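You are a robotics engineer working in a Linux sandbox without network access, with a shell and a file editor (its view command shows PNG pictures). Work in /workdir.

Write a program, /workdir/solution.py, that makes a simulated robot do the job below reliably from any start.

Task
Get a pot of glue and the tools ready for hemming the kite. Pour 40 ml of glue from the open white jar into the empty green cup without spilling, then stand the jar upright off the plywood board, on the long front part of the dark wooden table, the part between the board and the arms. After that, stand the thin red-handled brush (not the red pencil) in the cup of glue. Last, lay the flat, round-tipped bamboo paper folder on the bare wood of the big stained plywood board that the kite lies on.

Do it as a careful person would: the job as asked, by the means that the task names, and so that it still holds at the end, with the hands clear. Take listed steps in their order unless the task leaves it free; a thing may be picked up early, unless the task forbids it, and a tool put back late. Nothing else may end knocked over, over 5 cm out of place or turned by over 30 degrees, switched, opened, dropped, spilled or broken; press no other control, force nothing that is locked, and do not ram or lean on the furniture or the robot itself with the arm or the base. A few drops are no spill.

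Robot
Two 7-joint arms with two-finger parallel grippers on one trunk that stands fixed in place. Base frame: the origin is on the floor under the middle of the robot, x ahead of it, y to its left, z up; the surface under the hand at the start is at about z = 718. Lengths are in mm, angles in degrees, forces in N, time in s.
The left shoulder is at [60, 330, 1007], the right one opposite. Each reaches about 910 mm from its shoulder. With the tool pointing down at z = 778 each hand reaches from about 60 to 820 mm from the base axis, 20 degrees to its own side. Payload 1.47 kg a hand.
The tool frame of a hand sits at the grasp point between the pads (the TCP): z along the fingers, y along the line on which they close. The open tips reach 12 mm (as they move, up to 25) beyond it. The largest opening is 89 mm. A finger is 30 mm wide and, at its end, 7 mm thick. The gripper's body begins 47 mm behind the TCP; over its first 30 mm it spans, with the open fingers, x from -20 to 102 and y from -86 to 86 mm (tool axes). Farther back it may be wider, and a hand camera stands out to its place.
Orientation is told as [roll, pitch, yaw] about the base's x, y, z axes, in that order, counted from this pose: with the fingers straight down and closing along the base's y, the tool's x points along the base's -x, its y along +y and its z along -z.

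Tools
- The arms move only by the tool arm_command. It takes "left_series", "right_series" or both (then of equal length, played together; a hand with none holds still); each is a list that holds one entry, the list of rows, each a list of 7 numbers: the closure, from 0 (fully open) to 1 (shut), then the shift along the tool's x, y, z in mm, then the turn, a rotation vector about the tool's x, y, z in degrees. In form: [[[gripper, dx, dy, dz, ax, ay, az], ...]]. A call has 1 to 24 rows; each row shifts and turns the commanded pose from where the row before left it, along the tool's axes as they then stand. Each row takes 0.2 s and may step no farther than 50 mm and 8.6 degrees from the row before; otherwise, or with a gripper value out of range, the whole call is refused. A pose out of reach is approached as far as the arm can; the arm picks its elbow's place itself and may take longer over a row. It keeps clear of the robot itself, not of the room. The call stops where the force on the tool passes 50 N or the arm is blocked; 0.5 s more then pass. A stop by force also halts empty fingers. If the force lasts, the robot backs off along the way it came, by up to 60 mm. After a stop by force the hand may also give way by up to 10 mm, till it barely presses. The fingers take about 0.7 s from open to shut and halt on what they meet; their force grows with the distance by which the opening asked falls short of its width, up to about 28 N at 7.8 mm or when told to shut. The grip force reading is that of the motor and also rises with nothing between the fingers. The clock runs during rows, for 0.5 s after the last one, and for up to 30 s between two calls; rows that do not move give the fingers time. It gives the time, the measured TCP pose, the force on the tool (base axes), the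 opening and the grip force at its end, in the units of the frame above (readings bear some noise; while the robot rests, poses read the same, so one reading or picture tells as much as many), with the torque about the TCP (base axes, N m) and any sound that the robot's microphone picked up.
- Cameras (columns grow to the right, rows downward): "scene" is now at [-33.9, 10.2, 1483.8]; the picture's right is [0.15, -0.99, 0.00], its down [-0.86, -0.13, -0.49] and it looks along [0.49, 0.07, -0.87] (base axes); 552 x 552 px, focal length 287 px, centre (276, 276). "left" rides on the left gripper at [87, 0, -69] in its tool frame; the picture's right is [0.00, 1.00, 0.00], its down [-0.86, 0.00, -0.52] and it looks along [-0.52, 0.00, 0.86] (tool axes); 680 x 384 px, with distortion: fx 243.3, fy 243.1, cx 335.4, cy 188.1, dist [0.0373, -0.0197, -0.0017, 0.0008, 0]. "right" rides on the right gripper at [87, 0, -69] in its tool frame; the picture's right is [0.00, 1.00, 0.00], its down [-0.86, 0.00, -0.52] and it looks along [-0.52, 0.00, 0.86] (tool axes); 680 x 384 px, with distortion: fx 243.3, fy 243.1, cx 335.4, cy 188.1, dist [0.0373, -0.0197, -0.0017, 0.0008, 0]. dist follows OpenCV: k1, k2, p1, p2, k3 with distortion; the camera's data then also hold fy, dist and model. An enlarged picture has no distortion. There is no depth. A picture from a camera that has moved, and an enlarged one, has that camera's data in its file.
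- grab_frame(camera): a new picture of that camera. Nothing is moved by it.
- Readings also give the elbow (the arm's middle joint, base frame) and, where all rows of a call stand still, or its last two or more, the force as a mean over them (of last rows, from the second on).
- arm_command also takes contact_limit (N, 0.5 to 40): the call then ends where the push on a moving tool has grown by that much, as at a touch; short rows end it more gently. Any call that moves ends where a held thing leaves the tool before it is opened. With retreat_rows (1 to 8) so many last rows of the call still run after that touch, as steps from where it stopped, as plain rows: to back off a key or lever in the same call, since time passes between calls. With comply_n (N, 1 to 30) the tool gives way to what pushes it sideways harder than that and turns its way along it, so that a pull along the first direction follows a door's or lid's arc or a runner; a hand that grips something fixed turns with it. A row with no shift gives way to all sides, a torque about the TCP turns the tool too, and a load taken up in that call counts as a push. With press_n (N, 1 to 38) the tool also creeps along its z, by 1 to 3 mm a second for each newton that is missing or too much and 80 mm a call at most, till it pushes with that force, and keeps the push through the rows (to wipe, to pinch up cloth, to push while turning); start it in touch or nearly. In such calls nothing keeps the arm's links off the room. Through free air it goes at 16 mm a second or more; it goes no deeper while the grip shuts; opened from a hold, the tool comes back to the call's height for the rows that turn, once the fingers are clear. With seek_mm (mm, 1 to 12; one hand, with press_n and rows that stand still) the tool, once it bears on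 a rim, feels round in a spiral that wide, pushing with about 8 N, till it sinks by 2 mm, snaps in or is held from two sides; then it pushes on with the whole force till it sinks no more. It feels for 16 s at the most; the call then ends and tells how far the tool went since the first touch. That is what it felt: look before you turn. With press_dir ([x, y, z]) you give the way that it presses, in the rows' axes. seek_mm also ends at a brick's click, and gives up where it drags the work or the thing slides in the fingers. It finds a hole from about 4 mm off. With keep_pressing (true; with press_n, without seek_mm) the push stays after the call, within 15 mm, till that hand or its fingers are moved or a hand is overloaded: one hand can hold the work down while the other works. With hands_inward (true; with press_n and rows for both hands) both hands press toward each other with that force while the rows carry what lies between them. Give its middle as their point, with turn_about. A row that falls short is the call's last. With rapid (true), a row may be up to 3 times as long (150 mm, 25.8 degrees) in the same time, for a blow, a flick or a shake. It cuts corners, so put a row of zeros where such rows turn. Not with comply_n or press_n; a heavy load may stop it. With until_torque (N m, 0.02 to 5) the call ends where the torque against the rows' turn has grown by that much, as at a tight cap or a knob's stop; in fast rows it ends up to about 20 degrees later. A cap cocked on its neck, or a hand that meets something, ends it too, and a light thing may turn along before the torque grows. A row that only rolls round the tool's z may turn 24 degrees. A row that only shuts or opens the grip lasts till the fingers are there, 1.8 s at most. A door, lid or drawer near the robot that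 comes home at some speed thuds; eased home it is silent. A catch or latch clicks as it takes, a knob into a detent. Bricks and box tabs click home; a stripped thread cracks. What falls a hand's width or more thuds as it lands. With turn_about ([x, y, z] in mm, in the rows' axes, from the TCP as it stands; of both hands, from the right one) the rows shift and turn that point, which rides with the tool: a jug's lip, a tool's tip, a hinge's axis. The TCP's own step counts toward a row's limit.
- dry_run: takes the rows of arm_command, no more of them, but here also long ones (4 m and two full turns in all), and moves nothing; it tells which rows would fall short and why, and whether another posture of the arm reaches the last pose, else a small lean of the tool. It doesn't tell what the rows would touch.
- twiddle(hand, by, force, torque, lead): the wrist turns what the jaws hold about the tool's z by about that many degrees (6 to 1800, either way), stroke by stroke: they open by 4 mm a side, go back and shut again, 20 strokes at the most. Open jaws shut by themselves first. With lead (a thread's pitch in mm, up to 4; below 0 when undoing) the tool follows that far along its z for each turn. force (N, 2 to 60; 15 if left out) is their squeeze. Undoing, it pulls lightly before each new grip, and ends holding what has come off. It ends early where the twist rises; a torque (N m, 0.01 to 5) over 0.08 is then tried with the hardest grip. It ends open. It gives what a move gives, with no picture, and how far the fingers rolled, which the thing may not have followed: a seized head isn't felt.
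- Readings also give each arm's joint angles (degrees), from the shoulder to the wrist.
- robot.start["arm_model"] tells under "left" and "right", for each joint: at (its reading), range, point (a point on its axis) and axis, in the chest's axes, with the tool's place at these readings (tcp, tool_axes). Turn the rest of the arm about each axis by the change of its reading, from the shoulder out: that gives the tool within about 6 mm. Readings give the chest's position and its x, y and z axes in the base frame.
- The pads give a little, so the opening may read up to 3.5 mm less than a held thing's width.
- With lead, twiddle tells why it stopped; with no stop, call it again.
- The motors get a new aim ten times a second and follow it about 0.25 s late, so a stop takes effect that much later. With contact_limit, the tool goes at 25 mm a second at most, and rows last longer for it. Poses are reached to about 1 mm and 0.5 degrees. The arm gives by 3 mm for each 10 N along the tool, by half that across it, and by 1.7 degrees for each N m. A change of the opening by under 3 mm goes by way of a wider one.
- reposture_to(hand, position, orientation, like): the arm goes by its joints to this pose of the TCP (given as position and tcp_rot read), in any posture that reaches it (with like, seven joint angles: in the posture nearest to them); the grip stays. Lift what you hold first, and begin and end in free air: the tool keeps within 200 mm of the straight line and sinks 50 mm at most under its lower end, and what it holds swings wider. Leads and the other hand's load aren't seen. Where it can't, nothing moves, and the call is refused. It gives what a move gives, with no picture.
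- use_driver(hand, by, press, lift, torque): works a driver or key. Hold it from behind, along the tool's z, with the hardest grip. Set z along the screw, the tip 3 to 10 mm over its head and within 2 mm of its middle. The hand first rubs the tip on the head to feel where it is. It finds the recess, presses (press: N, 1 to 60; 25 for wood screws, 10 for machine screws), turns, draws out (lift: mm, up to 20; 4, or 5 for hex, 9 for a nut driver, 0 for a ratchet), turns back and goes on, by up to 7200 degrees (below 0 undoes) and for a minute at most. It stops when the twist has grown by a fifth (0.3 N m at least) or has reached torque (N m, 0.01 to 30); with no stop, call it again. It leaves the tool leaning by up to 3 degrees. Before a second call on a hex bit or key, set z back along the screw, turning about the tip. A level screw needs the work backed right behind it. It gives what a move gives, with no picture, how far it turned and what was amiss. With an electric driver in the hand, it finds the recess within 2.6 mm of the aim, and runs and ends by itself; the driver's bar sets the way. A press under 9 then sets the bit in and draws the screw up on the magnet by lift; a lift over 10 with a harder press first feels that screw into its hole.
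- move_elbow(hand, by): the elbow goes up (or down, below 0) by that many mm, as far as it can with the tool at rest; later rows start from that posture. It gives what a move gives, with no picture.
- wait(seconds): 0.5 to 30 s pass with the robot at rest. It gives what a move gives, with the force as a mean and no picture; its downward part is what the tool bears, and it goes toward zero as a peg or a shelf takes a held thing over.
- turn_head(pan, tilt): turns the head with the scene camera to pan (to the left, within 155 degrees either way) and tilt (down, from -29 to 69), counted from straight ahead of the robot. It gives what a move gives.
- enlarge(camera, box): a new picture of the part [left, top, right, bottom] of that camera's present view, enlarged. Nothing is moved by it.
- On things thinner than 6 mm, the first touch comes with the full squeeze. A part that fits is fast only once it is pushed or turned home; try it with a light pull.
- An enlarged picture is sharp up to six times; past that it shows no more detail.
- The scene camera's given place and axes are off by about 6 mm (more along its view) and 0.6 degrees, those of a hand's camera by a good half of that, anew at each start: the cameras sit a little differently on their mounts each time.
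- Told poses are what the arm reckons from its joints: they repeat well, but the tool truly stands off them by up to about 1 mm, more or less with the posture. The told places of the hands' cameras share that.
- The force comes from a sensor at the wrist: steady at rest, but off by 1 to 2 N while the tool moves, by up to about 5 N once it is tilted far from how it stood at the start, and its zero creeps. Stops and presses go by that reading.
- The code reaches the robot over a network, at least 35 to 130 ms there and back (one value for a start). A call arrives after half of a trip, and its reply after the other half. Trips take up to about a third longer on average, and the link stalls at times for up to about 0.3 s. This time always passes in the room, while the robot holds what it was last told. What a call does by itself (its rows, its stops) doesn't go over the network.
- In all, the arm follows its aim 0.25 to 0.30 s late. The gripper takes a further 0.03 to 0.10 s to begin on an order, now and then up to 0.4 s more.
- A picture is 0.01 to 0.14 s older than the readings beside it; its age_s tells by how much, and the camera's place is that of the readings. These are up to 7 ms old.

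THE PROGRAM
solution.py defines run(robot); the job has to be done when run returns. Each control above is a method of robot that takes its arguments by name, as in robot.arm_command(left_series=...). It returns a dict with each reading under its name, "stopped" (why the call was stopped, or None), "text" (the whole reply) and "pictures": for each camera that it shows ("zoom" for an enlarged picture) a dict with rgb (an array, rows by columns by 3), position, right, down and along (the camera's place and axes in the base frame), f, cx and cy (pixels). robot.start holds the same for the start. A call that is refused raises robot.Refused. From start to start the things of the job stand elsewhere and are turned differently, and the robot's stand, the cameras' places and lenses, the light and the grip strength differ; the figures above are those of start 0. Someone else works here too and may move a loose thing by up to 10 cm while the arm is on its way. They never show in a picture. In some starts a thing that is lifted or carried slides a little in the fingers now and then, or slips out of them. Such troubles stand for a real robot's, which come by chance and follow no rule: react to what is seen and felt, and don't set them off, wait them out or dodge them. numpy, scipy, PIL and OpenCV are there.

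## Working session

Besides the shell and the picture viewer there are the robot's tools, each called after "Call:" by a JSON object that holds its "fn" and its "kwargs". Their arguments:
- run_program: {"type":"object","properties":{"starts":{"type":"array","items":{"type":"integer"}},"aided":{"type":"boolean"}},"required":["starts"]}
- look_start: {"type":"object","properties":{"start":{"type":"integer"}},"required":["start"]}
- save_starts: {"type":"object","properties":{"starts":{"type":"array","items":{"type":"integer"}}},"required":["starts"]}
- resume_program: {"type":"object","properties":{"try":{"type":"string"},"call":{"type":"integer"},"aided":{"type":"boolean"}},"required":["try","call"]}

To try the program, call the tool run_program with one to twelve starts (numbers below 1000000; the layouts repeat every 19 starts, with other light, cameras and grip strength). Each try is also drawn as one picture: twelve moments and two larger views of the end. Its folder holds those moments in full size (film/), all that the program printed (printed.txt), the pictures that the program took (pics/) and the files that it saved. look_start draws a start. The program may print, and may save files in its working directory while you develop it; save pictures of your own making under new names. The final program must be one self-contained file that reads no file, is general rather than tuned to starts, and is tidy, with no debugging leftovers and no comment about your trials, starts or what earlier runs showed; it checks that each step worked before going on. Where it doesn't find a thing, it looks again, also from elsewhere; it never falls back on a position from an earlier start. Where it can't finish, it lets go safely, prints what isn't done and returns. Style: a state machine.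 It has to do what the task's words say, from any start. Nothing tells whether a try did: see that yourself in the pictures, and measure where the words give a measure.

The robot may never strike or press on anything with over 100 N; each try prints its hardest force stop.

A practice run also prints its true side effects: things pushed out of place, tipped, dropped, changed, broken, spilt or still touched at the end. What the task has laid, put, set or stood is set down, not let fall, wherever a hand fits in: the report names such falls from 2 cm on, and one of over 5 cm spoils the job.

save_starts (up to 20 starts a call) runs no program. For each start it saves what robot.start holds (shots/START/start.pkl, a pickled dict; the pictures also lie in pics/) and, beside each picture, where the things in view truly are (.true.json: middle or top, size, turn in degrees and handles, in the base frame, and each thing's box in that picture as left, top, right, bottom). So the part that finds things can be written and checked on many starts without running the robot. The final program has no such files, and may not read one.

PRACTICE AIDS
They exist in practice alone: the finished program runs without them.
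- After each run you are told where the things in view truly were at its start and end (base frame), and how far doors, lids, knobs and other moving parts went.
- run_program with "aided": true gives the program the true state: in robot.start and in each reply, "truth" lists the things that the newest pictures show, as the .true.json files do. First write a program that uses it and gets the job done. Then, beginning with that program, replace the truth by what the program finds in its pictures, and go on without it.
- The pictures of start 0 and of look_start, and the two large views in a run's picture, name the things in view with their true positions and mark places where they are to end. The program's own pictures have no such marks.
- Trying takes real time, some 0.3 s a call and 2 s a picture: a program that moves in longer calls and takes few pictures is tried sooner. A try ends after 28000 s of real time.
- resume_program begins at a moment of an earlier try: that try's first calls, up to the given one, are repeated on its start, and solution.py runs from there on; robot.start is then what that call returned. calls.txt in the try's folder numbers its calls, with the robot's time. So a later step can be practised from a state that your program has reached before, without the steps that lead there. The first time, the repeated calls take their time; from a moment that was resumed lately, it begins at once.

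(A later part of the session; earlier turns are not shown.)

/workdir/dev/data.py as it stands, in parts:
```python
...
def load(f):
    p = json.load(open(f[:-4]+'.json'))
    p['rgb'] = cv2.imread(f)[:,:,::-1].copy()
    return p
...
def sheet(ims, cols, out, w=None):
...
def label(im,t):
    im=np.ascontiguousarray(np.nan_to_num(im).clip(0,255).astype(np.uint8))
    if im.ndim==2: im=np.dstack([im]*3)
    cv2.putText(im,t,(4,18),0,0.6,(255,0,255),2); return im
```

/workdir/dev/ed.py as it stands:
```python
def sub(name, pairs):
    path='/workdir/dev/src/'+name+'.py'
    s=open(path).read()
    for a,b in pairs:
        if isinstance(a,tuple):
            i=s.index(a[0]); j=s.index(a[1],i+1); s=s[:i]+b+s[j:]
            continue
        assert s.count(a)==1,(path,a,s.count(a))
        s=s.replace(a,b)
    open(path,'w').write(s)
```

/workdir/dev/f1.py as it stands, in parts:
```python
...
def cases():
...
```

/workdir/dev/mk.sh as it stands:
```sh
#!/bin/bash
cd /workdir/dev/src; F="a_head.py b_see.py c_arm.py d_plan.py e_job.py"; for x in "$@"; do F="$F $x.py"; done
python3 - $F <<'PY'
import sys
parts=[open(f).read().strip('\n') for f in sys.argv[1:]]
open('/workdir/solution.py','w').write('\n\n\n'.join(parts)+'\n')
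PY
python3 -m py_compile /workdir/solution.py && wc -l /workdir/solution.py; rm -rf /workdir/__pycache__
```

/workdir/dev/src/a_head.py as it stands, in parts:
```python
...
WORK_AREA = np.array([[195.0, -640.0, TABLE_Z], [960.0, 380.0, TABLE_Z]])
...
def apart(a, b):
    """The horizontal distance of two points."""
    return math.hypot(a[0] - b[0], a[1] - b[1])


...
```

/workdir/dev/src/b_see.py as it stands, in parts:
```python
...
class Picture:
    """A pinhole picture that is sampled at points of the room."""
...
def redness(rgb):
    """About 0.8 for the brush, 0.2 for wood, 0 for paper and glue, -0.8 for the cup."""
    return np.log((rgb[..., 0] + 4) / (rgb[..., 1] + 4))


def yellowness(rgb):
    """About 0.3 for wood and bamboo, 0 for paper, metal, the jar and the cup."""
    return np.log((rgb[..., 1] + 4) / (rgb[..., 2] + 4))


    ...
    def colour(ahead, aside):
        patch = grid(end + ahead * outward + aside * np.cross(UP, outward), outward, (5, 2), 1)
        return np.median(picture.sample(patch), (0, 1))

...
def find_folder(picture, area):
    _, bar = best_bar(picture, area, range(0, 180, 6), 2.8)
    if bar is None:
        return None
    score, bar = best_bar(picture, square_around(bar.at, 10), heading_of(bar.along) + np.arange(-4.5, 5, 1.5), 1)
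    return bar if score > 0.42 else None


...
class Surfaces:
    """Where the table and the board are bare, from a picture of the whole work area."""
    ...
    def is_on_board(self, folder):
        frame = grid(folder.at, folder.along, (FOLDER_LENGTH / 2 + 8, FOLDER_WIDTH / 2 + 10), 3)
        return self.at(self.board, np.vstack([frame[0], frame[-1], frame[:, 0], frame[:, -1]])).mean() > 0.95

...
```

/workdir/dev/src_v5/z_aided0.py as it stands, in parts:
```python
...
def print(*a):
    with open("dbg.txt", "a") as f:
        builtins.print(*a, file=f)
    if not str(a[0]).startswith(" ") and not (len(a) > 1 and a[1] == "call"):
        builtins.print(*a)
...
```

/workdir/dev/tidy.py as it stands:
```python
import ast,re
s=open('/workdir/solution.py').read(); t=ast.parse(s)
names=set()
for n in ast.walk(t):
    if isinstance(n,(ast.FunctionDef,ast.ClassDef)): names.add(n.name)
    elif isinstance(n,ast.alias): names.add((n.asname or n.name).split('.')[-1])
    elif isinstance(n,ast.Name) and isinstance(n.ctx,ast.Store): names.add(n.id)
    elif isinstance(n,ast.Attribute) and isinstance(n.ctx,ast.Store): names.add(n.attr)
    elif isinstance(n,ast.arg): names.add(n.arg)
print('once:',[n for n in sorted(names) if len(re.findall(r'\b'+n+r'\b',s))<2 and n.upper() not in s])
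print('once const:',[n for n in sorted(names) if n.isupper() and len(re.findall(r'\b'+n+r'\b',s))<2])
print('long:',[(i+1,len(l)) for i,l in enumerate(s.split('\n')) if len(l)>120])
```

```bash
cd /workdir; python3 - <<'E'
import sys; sys.path.insert(0,'dev')
from ed import sub
sub('b_see',[("""        tint = np.maximum(abs(yellowness(colour) - 0.27) - 0.1, 0) + np.maximum(abs(redness(colour) - 0.13) - 0.1, 0)
""","""        leeway = np.interp(colour[..., 0], [240, 253], [0.1, 0.19])  # Glare bleaches the bamboo.
        tint = sum(np.maximum(abs(off) - leeway, 0) for off in (yellowness(colour) - 0.27, redness(colour) - 0.13))
""")])
sub('a_head',[("78.5, 93.8, 106.0","78.5, 93.2, 106.0")])
E
python3 dev/f2.py
cat > dev/f3.py <<'E'
import sys; sys.path.insert(0,'/workdir/dev')
from f1 import *
def one(c):
    r,ov,zoom,at=c
    out=[r]
    for g in (0.6,1,1.15,1.3):
        s=load(ov); s['rgb']=np.clip(s['rgb']*float(g),0,255); p=Picture(s)
        t=find_folder(p,WORK_AREA)
        S=Surfaces(p)
        out.append('None' if t is None else ('ok' if apart(t.at,at)<15 else f'BAD{t.at.round()}')+('' if S.is_on_board(t) else '-off'))
    return out
with Pool(2) as P:
    for o in P.imap(one,list(cases())): print(*o)
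E
time python3 dev/f3.py
```

```text
155 4 1 best 0.44 0.43 [675.   4. 725.] true 0.44 0.43 [255. 255. 219.] [212. 192. 138.] 0.15 0.0
159 4 5 best 0.24 0.25 [ 537. -576.  725.] true 0.16 0.18 [207. 194. 155.] [160. 145. 111.] 0.22 0.06
160 4 6 best 0.27 0.36 [654.  35. 725.] true 0.5 0.49 [255. 255. 220.] [208. 188. 133.] 0.14 0.0
161 4 7 best 0.31 0.33 [691. -30. 725.] true 0.32 0.34 [226. 214. 173.] [165. 149. 114.] 0.21 0.05
162 4 8 best 0.5 0.51 [676.   0. 725.] true 0.51 0.51 [255. 255. 220.] [205. 185. 134.] 0.14 0.0
164 4 9 best 0.3 0.43 [198. -29. 725.]
172 3 1 best 0.45 0.44 [675.   4. 725.] true 0.45 0.44 [255. 255. 216.] [210. 190. 136.] 0.16 0.0
176 3 5 best 0.23 0.24 [ 638. -151.  725.] true 0.17 0.18 [204. 191. 152.] [157. 143. 110.] 0.22 0.06
177 3 6 best 0.27 0.36 [654.  35. 725.] true 0.5 0.49 [255. 255. 219.] [206. 187. 132.] 0.15 0.0
178 3 7 best 0.31 0.33 [691. -30. 725.] true 0.32 0.35 [226. 214. 172.] [163. 148. 113.] 0.21 0.05
179 3 8 best 0.51 0.51 [676.   0. 725.] true 0.51 0.51 [255. 255. 219.] [205. 185. 134.] 0.15 0.0
221 4 1 best 0.48 0.48 [ 656. -236.  725.] true 0.48 0.48 [255. 255. 227.] [183. 171. 133.] 0.12 0.0
225 4 5 best 0.5 0.57 [ 651. -233.  725.] true 0.55 0.57 [237. 228. 189.] [142. 134. 107.] 0.18 0.04
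226 4 6 best 0.37 0.53 [ 651. -231.  725.] true 0.52 0.53 [255. 255. 230.] [180. 170. 135.] 0.1 0.0
227 4 7 best 0.57 0.56 [ 652. -239.  725.] true 0.55 0.56 [242. 232. 192.] [145. 137. 109.] 0.18 0.04
024_start100 ok ok ok ok
024_start101 ok ok ok ok
024_start102 ok ok ok ok
024_start103 ok ok ok ok
024_start104 ok ok ok ok
024_start105 ok ok ok ok
024_start106 ok ok ok ok
024_start109 ok ok ok ok
026_start110 ok ok ok ok
026_start111 ok ok ok ok
026_start112 ok ok ok ok
026_start113 ok ok ok ok
026_start114 ok ok ok ok
026_start115 BAD[ 696. -289.  725.] BAD[ 696. -289.  725.] BAD[ 696. -289.  725.] BAD[ 696. -289.  725.]
026_start116 ok ok ok ok
026_start117 ok ok ok ok
026_start118 ok ok ok ok
026_start126 ok ok ok ok
026_start128 ok ok ok ok
027_start200 BAD[ 709. -191.  725.] BAD[ 709. -191.  725.] BAD[ 709. -191.  725.] BAD[ 709. -191.  725.]
027_start201 ok ok ok ok
027_start202 ok ok ok ok
027_start203 BAD[ 677. -239.  725.] BAD[ 677. -239.  725.] BAD[ 677. -239.  725.] BAD[ 677. -239.  725.]
027_start204 ok ok ok ok
027_start205 BAD[ 649. -235.  725.] BAD[ 649. -235.  725.] BAD[ 649. -235.  725.] BAD[ 649. -235.  725.]
027_start206 BAD[711. -63. 725.] BAD[711. -63. 725.] BAD[711. -63. 725.] BAD[711. -63. 725.]
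027_start207 ok ok ok ok
027_start208 ok ok ok ok
027_start209 ok ok ok ok
027_start210 ok ok ok ok
027_start211 ok ok ok ok
028_start212 ok ok ok ok
028_start213 ok ok ok ok
028_start214 ok ok ok ok
028_start215 ok ok ok ok
028_start216 ok ok ok ok
028_start217 BAD[716. -24. 725.] BAD[716. -24. 725.] BAD[716. -24. 725.] BAD[716. -24. 725.]
028_start218 ok ok ok ok
028_start219 ok ok ok ok
028_start220 BAD[ 712. -228.  725.] BAD[ 712. -228.  725.] BAD[ 712. -228.  725.] BAD[ 712. -228.  725.]
028_start221 ok ok ok ok
028_start222 ok ok ok ok
028_start223 None BAD[ 655. -236.  725.] None None
real	2m16.742s
user	4m18.148s
sys	0m7.711s
```

```bash
cd /workdir; for d in runs/027_* runs/028_*; do echo -n "$(basename $d | cut -c10-) "; grep "level" $d/dbg.txt | grep -v "All done" | awk '{printf "%s%s:%d%s ", substr($3,1,1), int($5), $9, ($10=="True"?"":"?")}'; echo; done
```

```text
200 B62:0 P78:0 P81:0 P83:0 P85:0 P88:0 P91:6 P93:8 P93:9 P93:20 P93:25 P93:32 P93:37 P93:36 C62:42 
201 B62:0 P78:0 P80:0 P83:0 P86:0 P88:0 P91:0 P94:4 P93:8 P93:15 P94:21 P93:30 C62:42 
202 B62:0 P78:0 P81:0 P83:0 P85:0 P88:0 P91:61 P93:0 P94:0 P94:8 P93:21 P93:29 C62:39 
203 B61:0 P78:0 P80:0 P83:1 P86:5 P88:10 P91:13 P93:22 P94:22 P93:27 P93:30 P94:34 P93:37 C62:39 
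204 B62:0 P78:0 P81:1 P83:1 P86:0 P88:0? P91:0? P93:0 P93:0 P93:5 P93:17 P93:27 P93:28 P93:32 C61:37 
205 B61:0 P78:0 P81:0 P83:0 P86:11 P88:13 P91:17 P93:21 P93:25 P93:30 P93:34 P93:37 P93:41 C61:42 
206 B62:0 P78:0 P81:0 P83:0 P86:0 P88:0 P91:0 P93:7 P93:13 P93:24 P93:29 P93:36 P93:38 C62:43 
207 B61:0 P78:0 P81:0 P83:0 P86:0 P88:57 P91:0 P94:0 P93:12 P93:19 P93:31 P93:35 P93:36 P94:43 C62:46 
208 B62:0 P78:0 P81:0 P83:0 P86:0 P88:0 P91:6 P93:2 P94:7 P93:15 P93:22 P93:30 P93:31 C61:40 
209 B61:0 P78:0 P81:1 P83:0 P86:0 P88:19 P91:10 P94:20 P93:21 P93:32 P94:37 C62:45 
210 B62:0 P78:0 P81:0 P83:0 P86:0 P88:0 P91:0 P93:3 P93:13 P93:20 P93:23 P93:31 C62:41 
211 B62:0 P78:1 P80:0 P83:0 P86:10 P88:14 P91:17 P93:23 P93:25 P93:28 P94:34 P93:36 P93:36 P94:36 C62:43 
212 B62:0 P78:0 P81:0 P83:3 P86:4 P88:7 P91:9 P93:12 P94:16 P93:23 P93:28 P93:33 C61:42 
213 B62:0 P78:0 P81:0 P83:0 P84:0 P89:6 P91:7 P94:9 P93:21 P93:24 P93:26 P93:36 P93:45 C61:47 
214 B61:0 P78:0 P80:0 P83:0 P86:9 P88:5 P91:10 P93:18 P93:25 P93:28 P93:35 P93:38 C62:43 
215 B61:0 P78:0 P81:0 P83:1 P86:1 P88:4 P91:9 P93:18 P94:27 P94:36 P93:38 P93:43 C61:41 
216 B62:0 P78:0 P81:0 P83:0 P86:11 P88:0 P91:0 P94:26 P93:37 P98:42 C61:50 
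217 B62:0 P78:0 P81:3 P83:5 P86:9 P88:8 P91:8 P93:15 P93:21 P93:23 P94:29 P93:29 P93:37 C62:39 
218 B61:1 P78:0 P80:0 P83:0 P86:0 P88:0 P91:3 P93:9 P93:15 P93:19 P93:31 P93:31 P93:36 C61:46 
219 B61:0 P78:0 P81:1 P83:0 P85:1 P89:1? P90:0 P94:5 P93:16 P93:21 P93:27 P93:37 C62:40 
220 B62:0 P78:0 P81:0 P83:0 P86:0? P88:0 P91:0 P94:0 P93:3 P93:8 P94:22 P93:26 P93:36 P93:42 C62:44 
221 B62:0 P78:0 P80:1 P83:2 P86:3 P88:3 P91:2 P93:23 P93:27 P93:34 P93:36 P93:38 C62:42 
222 B62:0 P78:0 P81:0 P83:0? P86:0 P88:5 P90:7 P94:15 P93:20 P93:28 P93:28 C62:42 
223 B61:0 P78:0 P81:0 P83:0 P86:0 P88:0 P91:0 P93:0 P93:2 P93:11 P93:23 P93:37 P93:40 P93:39 C61:43 
```

```bash
cd /workdir; cp -r dev/src dev/src_v6; dev/mk.sh; python3 dev/tidy.py; grep -n "open(\|json\|truth\|os\." solution.py
```

```text
1688 /workdir/solution.py
once: []
once const: []
long: []
```

Call:
{"fn": "run_program", "kwargs": {"starts": [300,301,302,303,304,305,306,307,308,309,310,311]}}

```text
start 300: the program ran to its end; ended at 338 s after 275 calls; force stops 0; side effects: none; picture: runs/030_start300/film.png
truly, at the start (base frame, mm): glue jar middle [817.0, -54.0, 766.0], turned -58.0 degrees; rinse cup middle [555.0, -23.0, 761.0], turned 66.0 degrees; bench front leaf top [375.0, 47.0, 718.0], turned -90.0 degrees; glue brush middle [682.0, 33.0, 723.0], turned -80.0 degrees; bamboo paper folder middle [280.0, -97.0, 721.0], turned 22.0 degrees; plywood work board top [910.0, -230.0, 720.0], turned -90.0 degrees; paper offcut middle [490.0, -337.0, 720.0], its own corners [[468.0, -298.0, 718.0], [478.0, -350.0, 722.0], [507.0, -380.0, 718.0], [499.0, -276.0, 718.0]], 100% lying open; paper offcut middle [522.0, -303.0, 719.0], its own corners [[500.0, -273.0, 718.0],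 [469.0, -296.0, 718.0], [558.0, -336.0, 718.0], [555.0, -303.0, 718.0]], 100% lying open; paper offcut middle [552.0, -270.0, 719.0], its own corners [[532.0, -257.0, 723.0], [535.0, -294.0, 719.0], [567.0, -305.0, 718.0], [568.0, -246.0, 718.0]], 100% lying open; paper offcut middle [547.0, -364.0, 720.0], its own corners [[542.0, -339.0, 718.0], [533.0, -380.0, 718.0], [558.0, -373.0, 720.0], [559.0, -353.0, 718.0]], 100% lying open; paper offcut middle [523.0, -385.0, 720.0], its own corners [[502.0, -377.0, 719.0], [507.0, -387.0, 719.0], [545.0, -400.0, 718.0], [531.0, -378.0, 718.0]], 100% lying open; paper offcut middle [485.0, -408.0, 720.0], its own corners [[449.0, -394.0, 718.0], [460.0, -420.0, 718.0], [494.0, -423.0, 721.0], [518.0, -395.0, 718.0]], 100% lying open; line spool middle [505.0, -478.0, 738.0], turned -70.0 degrees
truly, at the end (base frame, mm): glue jar middle [386.0, 157.0, 764.0], turned -13.0 degrees; rinse cup middle [555.0, -23.0, 761.0], turned 66.0 degrees; bench front leaf top [375.0, 47.0, 718.0], turned -90.0 degrees; glue brush middle [570.0, -4.0, 794.0], turned -132.0 degrees; bamboo paper folder middle [716.0, -256.0, 723.0], turned 60.0 degrees; plywood work board top [910.0, -230.0, 720.0], turned -90.0 degrees; clothes peg middle [495.0, 590.0, 723.0], turned -70.0 degrees; thread spool middle [485.0, 520.0, 739.0], turned -90.0 degrees; clothes peg middle [570.0, 600.0, 723.0], turned -20.0 degrees; line spool middle [505.0, -478.0, 738.0], turned -70.0 degrees; small open bag middle [505.0, -478.0, 734.0]; pencil middle [630.0, 540.0, 722.0], turned -2.0 degrees
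BRING_BRUSH: the brush does not lie well in the fingers
BRING_BRUSH: the brush does not lie well in the fingers
BRING_BRUSH: the brush does not lie well in the fingers
BRING_BRUSH: the brush does not lie well in the fingers
All done; the level of the glue in the cup reads 45 ml.

start 301: the program ran to its end; ended at 172 s after 161 calls; force stops 0; side effects: none; picture: runs/030_start301/film.png
truly, at the start (base frame, mm): glue jar middle [725.0, -66.0, 766.0], turned 5.0 degrees; rinse cup middle [330.0, -37.0, 761.0], turned -4.0 degrees; bench front leaf top [375.0, -3.0, 718.0], turned -90.0 degrees; glue brush middle [718.0, -416.0, 724.0], turned 93.0 degrees; bamboo paper folder middle [334.0, -262.0, 721.0], turned -159.0 degrees; plywood work board top [910.0, -280.0, 720.0], turned -90.0 degrees; thread spool middle [485.0, 470.0, 739.0], turned -90.0 degrees; clothes peg middle [495.0, 540.0, 723.0], turned -70.0 degrees; clothes peg middle [570.0, 550.0, 723.0], turned -20.0 degrees
truly, at the end (base frame, mm): glue jar middle [261.0, 220.0, 764.0], turned 97.0 degrees; rinse cup middle [333.0, -44.0, 761.0], turned -4.0 degrees; bench front leaf top [375.0, -3.0, 718.0], turned -90.0 degrees; glue brush middle [320.0, -23.0, 793.0], turned -58.0 degrees; bamboo paper folder middle [692.0, -67.0, 723.0], turned -120.0 degrees; plywood work board top [910.0, -280.0, 720.0], turned -90.0 degrees; line spool middle [505.0, -528.0, 738.0], turned -70.0 degrees; small open bag middle [505.0, -528.0, 734.0]; clothes peg middle [495.0, 540.0, 723.0], turned -70.0 degrees; thread spool middle [485.0, 470.0, 739.0], turned -90.0 degrees; clothes peg middle [570.0, 550.0, 723.0], turned -20.0 degrees; paper offcut middle [485.0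, -458.0, 720.0], its own corners [[449.0, -444.0, 718.0], [460.0, -470.0, 718.0], [494.0, -473.0, 721.0], [518.0, -445.0, 718.0]], 100% lying open; paper offcut middle [523.0, -435.0, 720.0], its own corners [[502.0, -427.0, 719.0], [507.0, -437.0, 719.0], [545.0, -450.0, 718.0], [531.0, -428.0, 718.0]], 100% lying open
All done; the level of the glue in the cup reads 45 ml.

start 302: the program ran to its end; ended at 173 s after 162 calls; force stops 0; side effects: none; picture: runs/030_start302/film.png
truly, at the start (base frame, mm): glue jar middle [710.0, -26.0, 766.0], turned 178.0 degrees; rinse cup middle [492.0, 14.0, 761.0], turned 155.0 degrees; bench front leaf top [375.0, 47.0, 718.0], turned -90.0 degrees; glue brush middle [630.0, -94.0, 723.0], turned 103.0 degrees; bamboo paper folder middle [338.0, -138.0, 721.0], turned 117.0 degrees; plywood work board top [910.0, -230.0, 720.0], turned -90.0 degrees; paper offcut middle [490.0, -337.0, 720.0], its own corners [[468.0, -298.0, 718.0], [478.0, -350.0, 722.0], [507.0, -380.0, 718.0], [499.0, -276.0, 718.0]], 100% lying open; paper offcut middle [522.0, -303.0, 719.0], its own corners [[500.0, -273.0, 718.0], [469.0, -296.0, 718.0], [558.0, -336.0, 718.0], [555.0, -303.0, 718.0]], 100% lying open
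truly, at the end (base frame, mm): glue jar middle [354.0, 224.0, 764.0], turned -150.0 degrees; rinse cup middle [492.0, 14.0, 761.0], turned 155.0 degrees; bench front leaf top [375.0, 47.0, 718.0], turned -90.0 degrees; glue brush middle [487.0, 38.0, 793.0], turned -73.0 degrees; bamboo paper folder middle [673.0, -240.0, 723.0], turned 90.0 degrees; plywood work board top [910.0, -230.0, 720.0], turned -90.0 degrees; clothes peg middle [495.0, 590.0, 723.0], turned -70.0 degrees; thread spool middle [485.0, 520.0, 739.0], turned -90.0 degrees; clothes peg middle [570.0, 600.0, 723.0], turned -20.0 degrees; line spool middle [505.0, -478.0, 738.0], turned -70.0 degrees; small open bag middle [505.0, -478.0, 734.0]; pencil middle [630.0, 540.0, 722.0], turned -2.0 degrees
All done; the level of the glue in the cup reads 41 ml.

start 303: the program ran to its end; ended at 185 s after 150 calls; force stops 0; side effects: none; picture: runs/030_start303/film.png
truly, at the start (base frame, mm): glue jar middle [740.0, 35.0, 766.0], turned 17.0 degrees; rinse cup middle [369.0, 70.0, 761.0], turned 175.0 degrees; bench front leaf top [375.0, 98.0, 718.0], turned -90.0 degrees; glue brush middle [657.0, 13.0, 723.0], turned 92.0 degrees; bamboo paper folder middle [494.0, -64.0, 721.0], turned 86.0 degrees; plywood work board top [910.0, -180.0, 720.0], turned -90.0 degrees; paper offcut middle [490.0, -287.0, 720.0], its own corners [[468.0, -248.0, 718.0], [478.0, -300.0, 722.0], [507.0, -330.0, 718.0], [499.0, -226.0, 718.0]], 100% lying open; paper offcut middle [522.0, -253.0, 719.0], its own corners [[500.0, -223.0, 718.0], [469.0, -245.0, 718.0], [558.0, -286.0, 718.0], [555.0, -253.0, 718.0]], 100% lying open; paper offcut middle [552.0, -220.0, 719.0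], its own corners [[532.0, -207.0, 723.0], [535.0, -244.0, 719.0], [567.0, -255.0, 718.0], [568.0, -195.0, 718.0]], 100% lying open
truly, at the end (base frame, mm): glue jar middle [355.0, 285.0, 764.0], turned 98.0 degrees; rinse cup middle [369.0, 70.0, 761.0], turned 175.0 degrees; bench front leaf top [375.0, 98.0, 718.0], turned -90.0 degrees; glue brush middle [355.0, 90.0, 793.0], turned -58.0 degrees; bamboo paper folder middle [673.0, -185.0, 723.0], turned -90.0 degrees; plywood work board top [910.0, -180.0, 720.0], turned -90.0 degrees; thread spool middle [485.0, 570.0, 739.0], turned -90.0 degrees; clothes peg middle [495.0, 640.0, 723.0], turned -70.0 degrees; clothes peg middle [570.0, 650.0, 723.0], turned -20.0 degrees; pencil middle [630.0, 590.0, 722.0], turned -2.0 degrees; line spool middle [505.0, -428.0, 738.0], turned -70.0 degrees; small open bag middle [505.0, -428.0, 734.0]
All done; the level of the glue in the cup reads 38 ml.

start 304: the program ran to its end; ended at 177 s after 176 calls; force stops 0; side effects: none; picture: runs/030_start304/film.png
truly, at the start (base frame, mm): glue jar middle [719.0, 20.0, 766.0], turned 116.0 degrees; rinse cup middle [528.0, 60.0, 761.0], turned 35.0 degrees; bench front leaf top [375.0, 98.0, 718.0], turned -90.0 degrees; glue brush middle [677.0, -249.0, 723.0], turned -84.0 degrees; bamboo paper folder middle [488.0, -126.0, 721.0], turned -5.0 degrees; plywood work board top [910.0, -180.0, 720.0], turned -90.0 degrees; paper offcut middle [490.0, -287.0, 720.0], its own corners [[468.0, -248.0, 718.0], [478.0, -300.0, 722.0], [507.0, -330.0, 718.0], [499.0, -226.0, 718.0]], 100% lying open; paper offcut middle [522.0, -253.0, 719.0], its own corners [[500.0, -223.0, 718.0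], [469.0, -245.0, 718.0], [558.0, -286.0, 718.0], [555.0, -253.0, 718.0]], 100% lying open; paper offcut middle [552.0, -220.0, 719.0], its own corners [[532.0, -207.0, 723.0], [535.0, -244.0, 719.0], [567.0, -255.0, 718.0], [568.0, -195.0, 718.0]], 100% lying open
truly, at the end (base frame, mm): glue jar middle [388.0, 250.0, 764.0], turned 143.0 degrees; rinse cup middle [528.0, 60.0, 761.0], turned 35.0 degrees; bench front leaf top [375.0, 98.0, 718.0], turned -90.0 degrees; glue brush middle [516.0, 81.0, 793.0], turned -59.0 degrees; bamboo paper folder middle [674.0, -189.0, 723.0], turned -90.0 degrees; plywood work board top [910.0, -180.0, 720.0], turned -90.0 degrees; thread spool middle [485.0, 570.0, 739.0], turned -90.0 degrees; clothes peg middle [495.0, 640.0, 723.0], turned -70.0 degrees; clothes peg middle [570.0, 650.0, 723.0], turned -20.0 degrees; pencil middle [630.0, 590.0, 722.0], turned -2.0 degrees; line spool middle [505.0, -428.0, 738.0], turned -70.0 degrees; small open bag middle [505.0, -428.0, 734.0]
TAKE_BRUSH: the brush has moved
All done; the level of the glue in the cup reads 42 ml.

start 305: the program ran to its end; ended at 163 s after 158 calls; force stops 0; side effects: none; picture: runs/030_start305/film.png
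truly, at the start (base frame, mm): glue jar middle [721.0, -94.0, 766.0], turned -94.0 degrees; rinse cup middle [510.0, -57.0, 761.0], turned 20.0 degrees; bench front leaf top [375.0, -3.0, 718.0], turned -90.0 degrees; glue brush middle [627.0, -349.0, 723.0], turned 93.0 degrees; bamboo paper folder middle [341.0, -164.0, 721.0], turned -176.0 degrees; plywood work board top [910.0, -280.0, 720.0], turned -90.0 degrees
truly, at the end (base frame, mm): glue jar middle [321.0, 126.0, 764.0], turned -44.0 degrees; rinse cup middle [510.0, -57.0, 761.0], turned 20.0 degrees; bench front leaf top [375.0, -3.0, 718.0], turned -90.0 degrees; glue brush middle [511.0, -33.0, 794.0], turned -92.0 degrees; bamboo paper folder middle [691.0, -304.0, 723.0], turned -120.0 degrees; plywood work board top [910.0, -280.0, 720.0], turned -90.0 degrees; line spool middle [505.0, -528.0, 738.0], turned -70.0 degrees; small open bag middle [505.0, -528.0, 734.0]; clothes peg middle [495.0, 540.0, 723.0], turned -70.0 degrees; thread spool middle [485.0, 470.0, 739.0], turned -90.0 degrees; clothes peg middle [570.0, 550.0, 723.0], turned -20.0 degrees; paper offcut middle [485.0, -458.0, 720.0], its own corners [[449.0, -444.0, 718.0], [460.0, -470.0, 718.0], [494.0, -473.0, 721.0], [518.0, -445.0, 718.0]], 100% lying open; paper offcut middle [523.0, -435.0, 720.0], its own corners [[502.0, -427.0, 719.0], [507.0, -437.0, 719.0], [545.0, -450.0, 718.0], [531.0, -428.0, 718.0]], 100% lying open
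All done; the level of the glue in the cup reads 41 ml.

start 306: the program ran to its end; ended at 168 s after 158 calls; force stops 0; side effects: none; picture: runs/030_start306/film.png
truly, at the start (base frame, mm): glue jar middle [728.0, -95.0, 766.0], turned 167.0 degrees; rinse cup middle [564.0, -68.0, 761.0], turned -145.0 degrees; bench front leaf top [375.0, -3.0, 718.0], turned -90.0 degrees; glue brush middle [694.0, -446.0, 723.0], turned 90.0 degrees; bamboo paper folder middle [465.0, -119.0, 721.0], turned -82.0 degrees; plywood work board top [910.0, -280.0, 720.0], turned -90.0 degrees
truly, at the end (base frame, mm): glue jar middle [417.0, 124.0, 764.0], turned -164.0 degrees; rinse cup middle [564.0, -68.0, 761.0], turned -145.0 degrees; bench front leaf top [375.0, -3.0, 718.0], turned -90.0 degrees; glue brush middle [576.0, -47.0, 793.0], turned -118.0 degrees; bamboo paper folder middle [673.0, -283.0, 723.0], turned -90.0 degrees; plywood work board top [910.0, -280.0, 720.0], turned -90.0 degrees; line spool middle [505.0, -528.0, 738.0], turned -70.0 degrees; small open bag middle [505.0, -528.0, 734.0]; clothes peg middle [495.0, 540.0, 723.0], turned -70.0 degrees; thread spool middle [485.0, 470.0, 739.0], turned -90.0 degrees; clothes peg middle [570.0, 550.0, 723.0], turned -20.0 degrees; paper offcut middle [485.0, -458.0, 720.0], its own corners [[449.0, -444.0, 718.0], [460.0, -470.0, 718.0], [494.0, -473.0, 721.0], [518.0, -445.0, 718.0]], 100% lying open; paper offcut middle [523.0, -435.0, 720.0], its own corners [[502.0, -427.0, 719.0], [507.0, -437.0, 719.0], [545.0, -450.0, 718.0], [531.0, -428.0, 718.0]], 100% lying open
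All done; the level of the glue in the cup reads 44 ml.

start 307: the program ran to its end; ended at 276 s after 235 calls; force stops 0; side effects: none; picture: runs/030_start307/film.png
truly, at the start (base frame, mm): glue jar middle [808.0, 20.0, 766.0], turned 102.0 degrees; rinse cup middle [417.0, 80.0, 761.0], turned 58.0 degrees; bench front leaf top [375.0, 98.0, 718.0], turned -90.0 degrees; glue brush middle [661.0, -213.0, 723.0], turned 78.0 degrees; bamboo paper folder middle [511.0, 93.0, 721.0], turned -101.0 degrees; plywood work board top [910.0, -180.0, 720.0], turned -90.0 degrees; paper offcut middle [490.0, -287.0, 720.0], its own corners [[468.0, -248.0, 718.0], [478.0, -300.0, 722.0], [507.0, -330.0, 718.0], [499.0, -226.0, 718.0]], 100% lying open; paper offcut middle [522.0, -253.0, 719.0], its own corners [[500.0, -223.0, 718.0], [469.0, -245.0, 718.0], [558.0, -286.0, 718.0], [555.0, -253.0, 718.0]], 100% lying open; paper offcut middle [552.0, -220.0, 719.0], its own corners [[532.0, -207.0, 723.0], [535.0, -244.0, 719.0], [567.0, -255.0, 718.0], [568.0, -195.0, 718.0]], 100% lying open; paper offcut middle [485.0, -358.0, 720.0], its own corners [[449.0, -344.0, 718.0], [460.0, -370.0, 718.0], [494.0, -373.0, 721.0], [518.0, -345.0, 718.0]], 100% lying open; paper offcut middle [523.0, -335.0, 720.0], its own corners [[502.0, -327.0, 719.0], [507.0, -337.0, 719.0], [545.0, -349.0, 718.0], [531.0, -328.0, 718.0]], 100% lying open; paper offcut middle [547.0, -314.0, 720.0], its own corners [[542.0, -289.0, 718.0], [533.0, -330.0, 718.0], [558.0, -323.0, 720.0], [559.0, -303.0, 718.0]], 100% lying open
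truly, at the end (base frame, mm): glue jar middle [257.0, 0.0, 764.0], turned -170.0 degrees; rinse cup middle [417.0, 80.0, 761.0], turned 58.0 degrees; bench front leaf top [375.0, 98.0, 718.0], turned -90.0 degrees; glue brush middle [396.0, 92.0, 794.0], turned -28.0 degrees; bamboo paper folder middle [673.0, -183.0, 723.0], turned -90.0 degrees; plywood work board top [910.0, -180.0, 720.0], turned -90.0 degrees; thread spool middle [485.0, 570.0, 739.0], turned -90.0 degrees; clothes peg middle [495.0, 640.0, 723.0], turned -70.0 degrees; clothes peg middle [570.0, 650.0, 723.0], turned -20.0 degrees; pencil middle [630.0, 590.0, 722.0], turned -2.0 degrees; line spool middle [505.0, -428.0, 738.0], turned -70.0 degrees; small open bag middle [505.0, -428.0, 734.0]
BRING_JAR: the jar has slid in the fingers
BRING_BRUSH: the right arm was stopped: stopped in row 9 (right hand): the held thing left the tool; the commanded pose is now the measured one
LAY_FOLDER: the right arm was stopped: stopped in row 15 (right hand): the held thing left the tool; the commanded pose is now the measured one
All done; the level of the glue in the cup reads 42 ml.

start 308: the program ran to its end; ended at 165 s after 158 calls; force stops 0; side effects: none; picture: runs/030_start308/film.png
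truly, at the start (base frame, mm): glue jar middle [703.0, -32.0, 766.0], turned 21.0 degrees; rinse cup middle [528.0, 18.0, 761.0], turned -101.0 degrees; bench front leaf top [375.0, 47.0, 718.0], turned -90.0 degrees; glue brush middle [673.0, -248.0, 723.0], turned -85.0 degrees; bamboo paper folder middle [378.0, -330.0, 721.0], turned -99.0 degrees; plywood work board top [910.0, -230.0, 720.0], turned -90.0 degrees; paper offcut middle [490.0, -337.0, 720.0], its own corners [[468.0, -298.0, 718.0], [478.0, -350.0, 722.0], [507.0, -380.0, 718.0], [499.0, -276.0, 718.0]], 100% lying open; paper offcut middle [522.0, -303.0, 719.0], its own corners [[500.0, -273.0, 718.0], [469.0, -296.0, 718.0], [558.0, -336.0, 718.0], [555.0, -303.0, 718.0]], 100% lying open; paper offcut middle [552.0, -270.0, 719.0], its own corners [[532.0, -257.0, 723.0], [535.0, -294.0, 719.0], [567.0, -305.0, 718.0], [568.0, -246.0, 718.0]], 100% lying open; paper offcut middle [485.0, -408.0, 720.0], its own corners [[449.0, -394.0, 718.0], [460.0, -420.0, 718.0], [494.0, -423.0, 721.0], [518.0, -395.0, 718.0]], 100% lying open; paper offcut middle [523.0, -385.0, 720.0], its own corners [[502.0, -377.0, 719.0], [507.0, -387.0, 719.0], [545.0, -400.0, 718.0], [531.0, -378.0, 718.0]], 100% lying open; paper offcut middle [547.0, -364.0, 720.0], its own corners [[542.0, -339.0, 718.0], [533.0, -380.0, 718.0], [558.0, -373.0, 720.0], [559.0, -353.0, 718.0]], 100% lying open; line spool middle [505.0, -478.0, 738.0], turned -70.0 degrees; small open bag middle [505.0, -478.0, 734.0]
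truly, at the end (base frame, mm): glue jar middle [386.0, 223.0, 764.0], turned 51.0 degrees; rinse cup middle [528.0, 18.0, 761.0], turned -101.0 degrees; bench front leaf top [375.0, 47.0, 718.0], turned -90.0 degrees; glue brush middle [517.0, 39.0, 793.0], turned -62.0 degrees; bamboo paper folder middle [695.0, -21.0, 723.0], turned -120.0 degrees; plywood work board top [910.0, -230.0, 720.0], turned -90.0 degrees; clothes peg middle [495.0, 590.0, 723.0], turned -70.0 degrees; thread spool middle [485.0, 520.0, 739.0], turned -90.0 degrees; clothes peg middle [570.0, 600.0, 723.0], turned -20.0 degrees; line spool middle [505.0, -478.0, 738.0], turned -70.0 degrees; small open bag middle [505.0, -478.0, 734.0]; pencil middle [630.0, 540.0, 722.0], turned -2.0 degrees
All done; the level of the glue in the cup reads 41 ml.

start 309: the program ran to its end; ended at 165 s after 157 calls; force stops 0; side effects: none; picture: runs/030_start309/film.png
truly, at the start (base frame, mm): glue jar middle [817.0, -54.0, 766.0], turned -58.0 degrees; rinse cup middle [557.0, -12.0, 761.0], turned -158.0 degrees; bench front leaf top [375.0, 47.0, 718.0], turned -90.0 degrees; glue brush middle [695.0, -368.0, 723.0], turned -69.0 degrees; bamboo paper folder middle [369.0, 30.0, 721.0], turned -177.0 degrees; plywood work board top [910.0, -230.0, 720.0], turned -90.0 degrees; paper offcut middle [490.0, -337.0, 720.0], its own corners [[468.0, -298.0, 718.0], [478.0, -350.0, 722.0], [507.0, -380.0, 718.0], [499.0, -276.0, 718.0]], 100% lying open; paper offcut middle [522.0, -303.0, 719.0], its own corners [[500.0, -273.0, 718.0], [469.0, -296.0, 718.0], [558.0, -336.0, 718.0], [555.0, -303.0, 718.0]], 100% lying open; paper offcut middle [552.0, -270.0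, 719.0], its own corners [[532.0, -257.0, 723.0], [535.0, -294.0, 719.0], [567.0, -305.0, 718.0], [568.0, -246.0, 718.0]], 100% lying open; paper offcut middle [485.0, -408.0, 720.0], its own corners [[449.0, -394.0, 718.0], [460.0, -420.0, 718.0], [494.0, -423.0, 721.0], [518.0, -395.0, 718.0]], 100% lying open; paper offcut middle [523.0, -385.0, 720.0], its own corners [[502.0, -377.0, 719.0], [507.0, -387.0, 719.0], [545.0, -400.0, 718.0], [531.0, -378.0, 718.0]], 100% lying open; paper offcut middle [547.0, -364.0, 720.0], its own corners [[542.0, -339.0, 718.0], [533.0, -380.0, 718.0], [558.0, -373.0, 720.0], [559.0, -353.0, 718.0]], 100% lying open
truly, at the end (base frame, mm): glue jar middle [418.0, 257.0, 764.0], turned -24.0 degrees; rinse cup middle [557.0, -12.0, 761.0], turned -158.0 degrees; bench front leaf top [375.0, 47.0, 718.0], turned -90.0 degrees; glue brush middle [553.0, 12.0, 793.0], turned -77.0 degrees; bamboo paper folder middle [692.0, -246.0, 723.0], turned -120.0 degrees; plywood work board top [910.0, -230.0, 720.0], turned -90.0 degrees; clothes peg middle [495.0, 590.0, 723.0], turned -70.0 degrees; thread spool middle [485.0, 520.0, 739.0], turned -90.0 degrees; clothes peg middle [570.0, 600.0, 723.0], turned -20.0 degrees; line spool middle [505.0, -478.0, 738.0], turned -70.0 degrees; small open bag middle [505.0, -478.0, 734.0]; pencil middle [630.0, 540.0, 722.0], turned -2.0 degrees
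All done; the level of the glue in the cup reads 42 ml.

start 310: the program ran to its end; ended at 165 s after 159 calls; force stops 0; side effects: none; picture: runs/030_start310/film.png
truly, at the start (base frame, mm): glue jar middle [817.0, -104.0, 766.0], turned -58.0 degrees; rinse cup middle [474.0, -81.0, 761.0], turned 92.0 degrees; bench front leaf top [375.0, -3.0, 718.0], turned -90.0 degrees; glue brush middle [678.0, -75.0, 723.0], turned -83.0 degrees; bamboo paper folder middle [322.0, -359.0, 721.0], turned -144.0 degrees; plywood work board top [910.0, -280.0, 720.0], turned -90.0 degrees; paper offcut middle [490.0, -387.0, 720.0], its own corners [[468.0, -348.0, 718.0], [478.0, -400.0, 722.0], [507.0, -430.0, 718.0], [499.0, -326.0, 718.0]], 100% lying open; paper offcut middle [522.0, -353.0, 719.0], its own corners [[500.0, -323.0, 718.0], [469.0, -346.0, 718.0], [558.0, -386.0, 718.0], [555.0, -353.0, 718.0]], 100% lying open; paper offcut middle [552.0, -320.0, 719.0], its own corners [[532.0, -307.0, 723.0], [535.0, -344.0, 719.0], [567.0, -355.0, 718.0], [568.0, -296.0, 718.0]], 100% lying open; paper offcut middle [547.0, -414.0, 720.0], its own corners [[542.0, -389.0, 718.0], [533.0, -430.0, 718.0], [558.0, -423.0, 720.0], [559.0, -403.0, 718.0]], 100% lying open; paper offcut middle [523.0, -435.0, 720.0], its own corners [[502.0, -427.0, 719.0], [507.0, -437.0, 719.0], [545.0, -450.0, 718.0], [531.0, -428.0, 718.0]], 100% lying open; paper offcut middle [485.0, -458.0, 720.0], its own corners [[449.0, -444.0, 718.0], [460.0, -470.0, 718.0], [494.0, -473.0, 721.0], [518.0, -445.0, 718.0]], 100% lying open
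truly, at the end (base frame, mm): glue jar middle [290.0, 128.0, 764.0], turned -2.0 degrees; rinse cup middle [474.0, -81.0, 761.0], turned 92.0 degrees; bench front leaf top [375.0, -3.0, 718.0], turned -90.0 degrees; glue brush middle [468.0, -58.0, 793.0], turned -76.0 degrees; bamboo paper folder middle [694.0, -81.0, 723.0], turned -120.0 degrees; plywood work board top [910.0, -280.0, 720.0], turned -90.0 degrees; line spool middle [505.0, -528.0, 738.0], turned -70.0 degrees; small open bag middle [505.0, -528.0, 734.0]; clothes peg middle [495.0, 540.0, 723.0], turned -70.0 degrees; thread spool middle [485.0, 470.0, 739.0], turned -90.0 degrees; clothes peg middle [570.0, 550.0, 723.0], turned -20.0 degrees; paper offcut middle [485.0, -458.0, 720.0], its own corners [[449.0, -444.0, 718.0], [460.0, -470.0, 718.0], [494.0, -473.0, 721.0], [518.0, -445.0, 718.0]], 100% lying open; paper offcut middle [523.0, -435.0, 720.0], its own corners [[502.0, -427.0, 719.0], [507.0, -437.0, 719.0], [545.0, -450.0, 718.0], [531.0, -428.0, 718.0]], 100% lying open
All done; the level of the glue in the cup reads 41 ml.

start 311: the program ran to its end; ended at 166 s after 162 calls; force stops 0; side effects: none; picture: runs/030_start311/film.png
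truly, at the start (base frame, mm): glue jar middle [794.0, -37.0, 766.0], turned 76.0 degrees; rinse cup middle [366.0, -5.0, 761.0], turned 159.0 degrees; bench front leaf top [375.0, 47.0, 718.0], turned -90.0 degrees; glue brush middle [656.0, -344.0, 723.0], turned -40.0 degrees; bamboo paper folder middle [264.0, -219.0, 721.0], turned -37.0 degrees; plywood work board top [910.0, -230.0, 720.0], turned -90.0 degrees; paper offcut middle [490.0, -337.0, 720.0], its own corners [[468.0, -298.0, 718.0], [478.0, -350.0, 722.0], [507.0, -380.0, 718.0], [499.0, -276.0, 718.0]], 100% lying open; paper offcut middle [522.0, -303.0, 719.0], its own corners [[500.0, -273.0, 718.0], [469.0, -296.0, 718.0], [558.0, -336.0, 718.0], [555.0, -303.0, 718.0]], 100% lying open; paper offcut middle [552.0, -270.0, 719.0], its own corners [[532.0, -257.0, 723.0], [535.0, -294.0, 719.0], [567.0, -305.0, 718.0], [568.0, -246.0, 718.0]], 100% lying open; paper offcut middle [485.0, -408.0, 720.0], its own corners [[449.0, -394.0, 718.0], [460.0, -420.0, 718.0], [494.0, -423.0, 721.0], [518.0, -395.0, 718.0]], 100% lying open; paper offcut middle [523.0, -385.0, 720.0], its own corners [[502.0, -377.0, 719.0], [507.0, -387.0, 719.0], [545.0, -400.0, 718.0], [531.0, -378.0, 718.0]], 100% lying open; paper offcut middle [547.0, -364.0, 720.0], its own corners [[542.0, -339.0, 718.0], [533.0, -380.0, 718.0], [558.0, -373.0, 720.0], [559.0, -353.0, 718.0]], 100% lying open
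truly, at the end (base frame, mm): glue jar middle [256.0, 287.0, 764.0], turned 171.0 degrees; rinse cup middle [366.0, -5.0, 761.0], turned 159.0 degrees; bench front leaf top [375.0, 47.0, 718.0], turned -90.0 degrees; glue brush middle [348.0, 12.0, 794.0], turned -45.0 degrees; bamboo paper folder middle [673.0, -246.0, 723.0], turned -90.0 degrees; plywood work board top [910.0, -230.0, 720.0], turned -90.0 degrees; clothes peg middle [495.0, 590.0, 723.0], turned -70.0 degrees; thread spool middle [485.0, 520.0, 739.0], turned -90.0 degrees; clothes peg middle [570.0, 600.0, 723.0], turned -20.0 degrees; line spool middle [505.0, -478.0, 738.0], turned -70.0 degrees; small open bag middle [505.0, -478.0, 734.0]; pencil middle [630.0, 540.0, 722.0], turned -2.0 degrees
All done; the level of the glue in the cup reads 40 ml.
```

```bash
cd /workdir; sed -n 88,175p runs/030_start300/calls.txt | cut -c1-150; ls runs/030_start300/pics | grep png | tr '\n' ' '
```

```text
88 86.5 s enlarge
89 86.8 s enlarge
90 88.8 s enlarge
91 93.5 s reposture_to
92 94.7 s arm_command
93 94.8 s enlarge
94 95.4 s dry_run
95 97.4 s arm_command
96 99.2 s arm_command
97 99.3 s enlarge
98 100.7 s arm_command
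99 103.6 s arm_command
100 104.5 s arm_command
101 105.7 s arm_command
102 106.9 s arm_command
103 108.0 s arm_command
104 108.1 s enlarge
105 108.9 s arm_command
106 114.4 s arm_command
107 116.0 s arm_command
108 117.2 s arm_command
109 118.7 s arm_command
110 120.7 s arm_command
111 124.7 s reposture_to
112 125.9 s turn_head
113 126.0 s grab_frame
114 126.1 s enlarge
115 126.3 s enlarge
116 126.7 s enlarge
117 126.8 s enlarge
118 127.0 s enlarge
119 127.2 s enlarge
120 127.4 s enlarge
121 129.3 s enlarge
122 133.9 s reposture_to
123 135.3 s arm_command
124 135.4 s enlarge
125 135.8 s dry_run
126 137.8 s arm_command
127 139.6 s arm_command
128 139.7 s enlarge
129 141.1 s arm_command
130 144.1 s arm_command
131 144.9 s arm_command
132 146.2 s arm_command
133 147.4 s arm_command
134 148.4 s arm_command
135 148.6 s enlarge
136 149.4 s arm_command
137 154.8 s arm_command
138 156.2 s arm_command
139 157.4 s arm_command
140 158.8 s arm_command
141 160.7 s arm_command
142 164.8 s reposture_to
143 165.9 s turn_head
144 166.0 s grab_frame
145 166.1 s enlarge
146 166.3 s enlarge
147 166.7 s enlarge
148 166.8 s enlarge
149 167.0 s enlarge
150 167.2 s enlarge
151 167.4 s enlarge
152 169.3 s enlarge
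153 173.9 s reposture_to
154 175.2 s arm_command
155 175.4 s enlarge
156 175.8 s dry_run
157 178.4 s arm_command
158 180.9 s arm_command
159 181.1 s enlarge
160 182.1 s arm_command
161 185.3 s arm_command
162 186.1 s arm_command
163 187.3 s arm_command
164 188.6 s arm_command
165 189.6 s arm_command
166 189.7 s enlarge
167 190.7 s arm_command
168 196.2 s arm_command
169 197.4 s arm_command
170 198.7 s arm_command
171 200.2 s arm_command
172 202.1 s arm_command
173 206.2 s reposture_to
174 207.3 s turn_head
175 207.4 s grab_frame
000_left.png 000_right.png 000_scene.png 005_scene.png 006_zoom.png 007_zoom.png 008_zoom.png 009_zoom.png 013_zoom.png 017_zoom.png 020_zoom.png 024_zoom.png 027_zoom.png 031_zoom.png 032_zoom.png 034_zoom.png 036_zoom.png 037_zoom.png 039_zoom.png 042_zoom.png 043_zoom.png 045_zoom.png 046_zoom.png 049_zoom.png 050_zoom.png 052_zoom.png 053_zoom.png 055_zoom.png 056_zoom.png 059_zoom.png 060_zoom.png 062_zoom.png 063_zoom.png 065_zoom.png 066_zoom.png 068_zoom.png 069_zoom.png 072_zoom.png 073_zoom.png 075_zoom.png 076_zoom.png 080_zoom.png 084_zoom.png 088_zoom.png 098_scene.png 099_zoom.png 100_zoom.png 101_zoom.png 102_zoom.png 103_zoom.png 104_zoom.png 108_zoom.png 113_zoom.png 121_zoom.png 132_scene.png 133_zoom.png 134_zoom.png 135_zoom.png 136_zoom.png 137_zoom.png 138_zoom.png 139_zoom.png 140_zoom.png 144_zoom.png 148_zoom.png 156_zoom.png 168_scene.png 169_zoom.png 170_zoom.png 171_zoom.png 172_zoom.png 173_zoom.png 174_zoom.png 175_zoom.png 176_zoom.png 180_zoom.png 184_zoom.png 192_zoom.png 203_scene.png 204_zoom.png 205_zoom.png 206_zoom.png 207_zoom.png 208_zoom.png 209_zoom.png 212_zoom.png 217_zoom.png 224_zoom.png 234_scene.png 235_zoom.png 236_zoom.png 237_zoom.png 238_zoom.png 239_zoom.png 240_zoom.png 243_zoom.png 248_zoom.png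 255_zoom.png 260_zoom.png 261_zoom.png 262_zoom.png 264_zoom.png 272_scene.png 273_zoom.png 274_zoom.png 275_zoom.png 276_zoom.png 277_zoom.png 280_zoom.png 284_zoom.png 303_scene.png 304_zoom.png 305_zoom.png 306_zoom.png 307_zoom.png 308_zoom.png 309_zoom.png 310_zoom.png 
```

View /workdir/runs/030_start300/film.png

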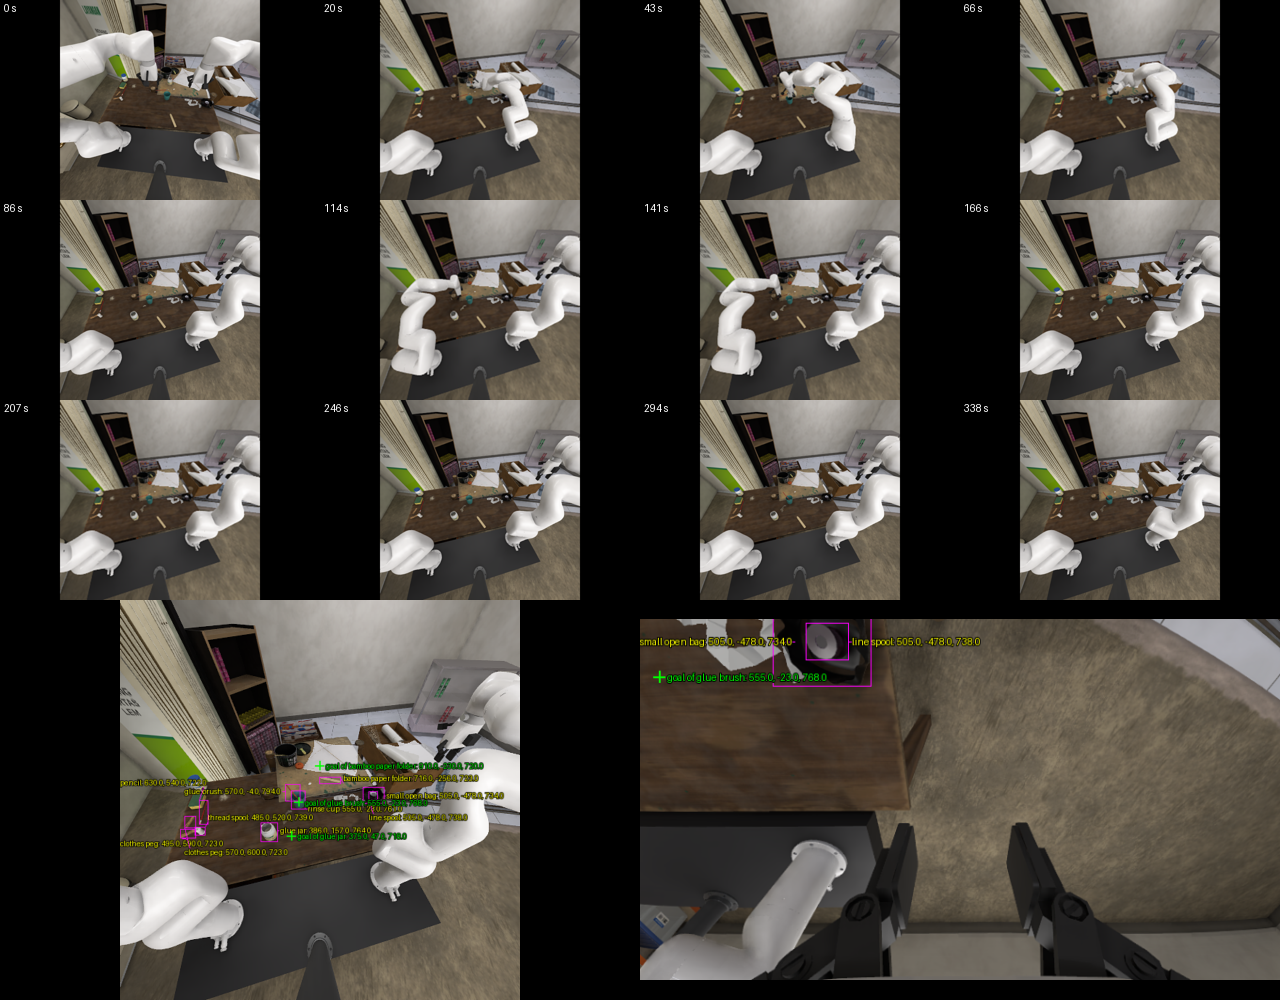

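```bash
cd /workdir; python3 - <<'E'
import sys; sys.path.insert(0,'dev')
from data import *
ims=[]
for n in (108,113,121,148,156,192,217,224,255):
    im=load(f'runs/030_start300/pics/{n:03d}_zoom.png')['rgb']; s=500/max(im.shape[:2]); im=cv2.resize(im,None,fx=s,fy=s,interpolation=cv2.INTER_AREA); ims.append(label(im,str(n)))
sheet(ims,3,'/tmp/map.png')
E
cat runs/030_start300/pics/121_zoom.json
```

```text
{"position": [654.4, 173.5, 857.7], "right": [0.9851, 0.1717, -0.0022], "down": [0.1482, -0.8439, 0.5156], "along": [0.0868, -0.5083, -0.8568], "f": 312.0, "cx": 345.0, "cy": 136.2, "age_s": 0.071}
```

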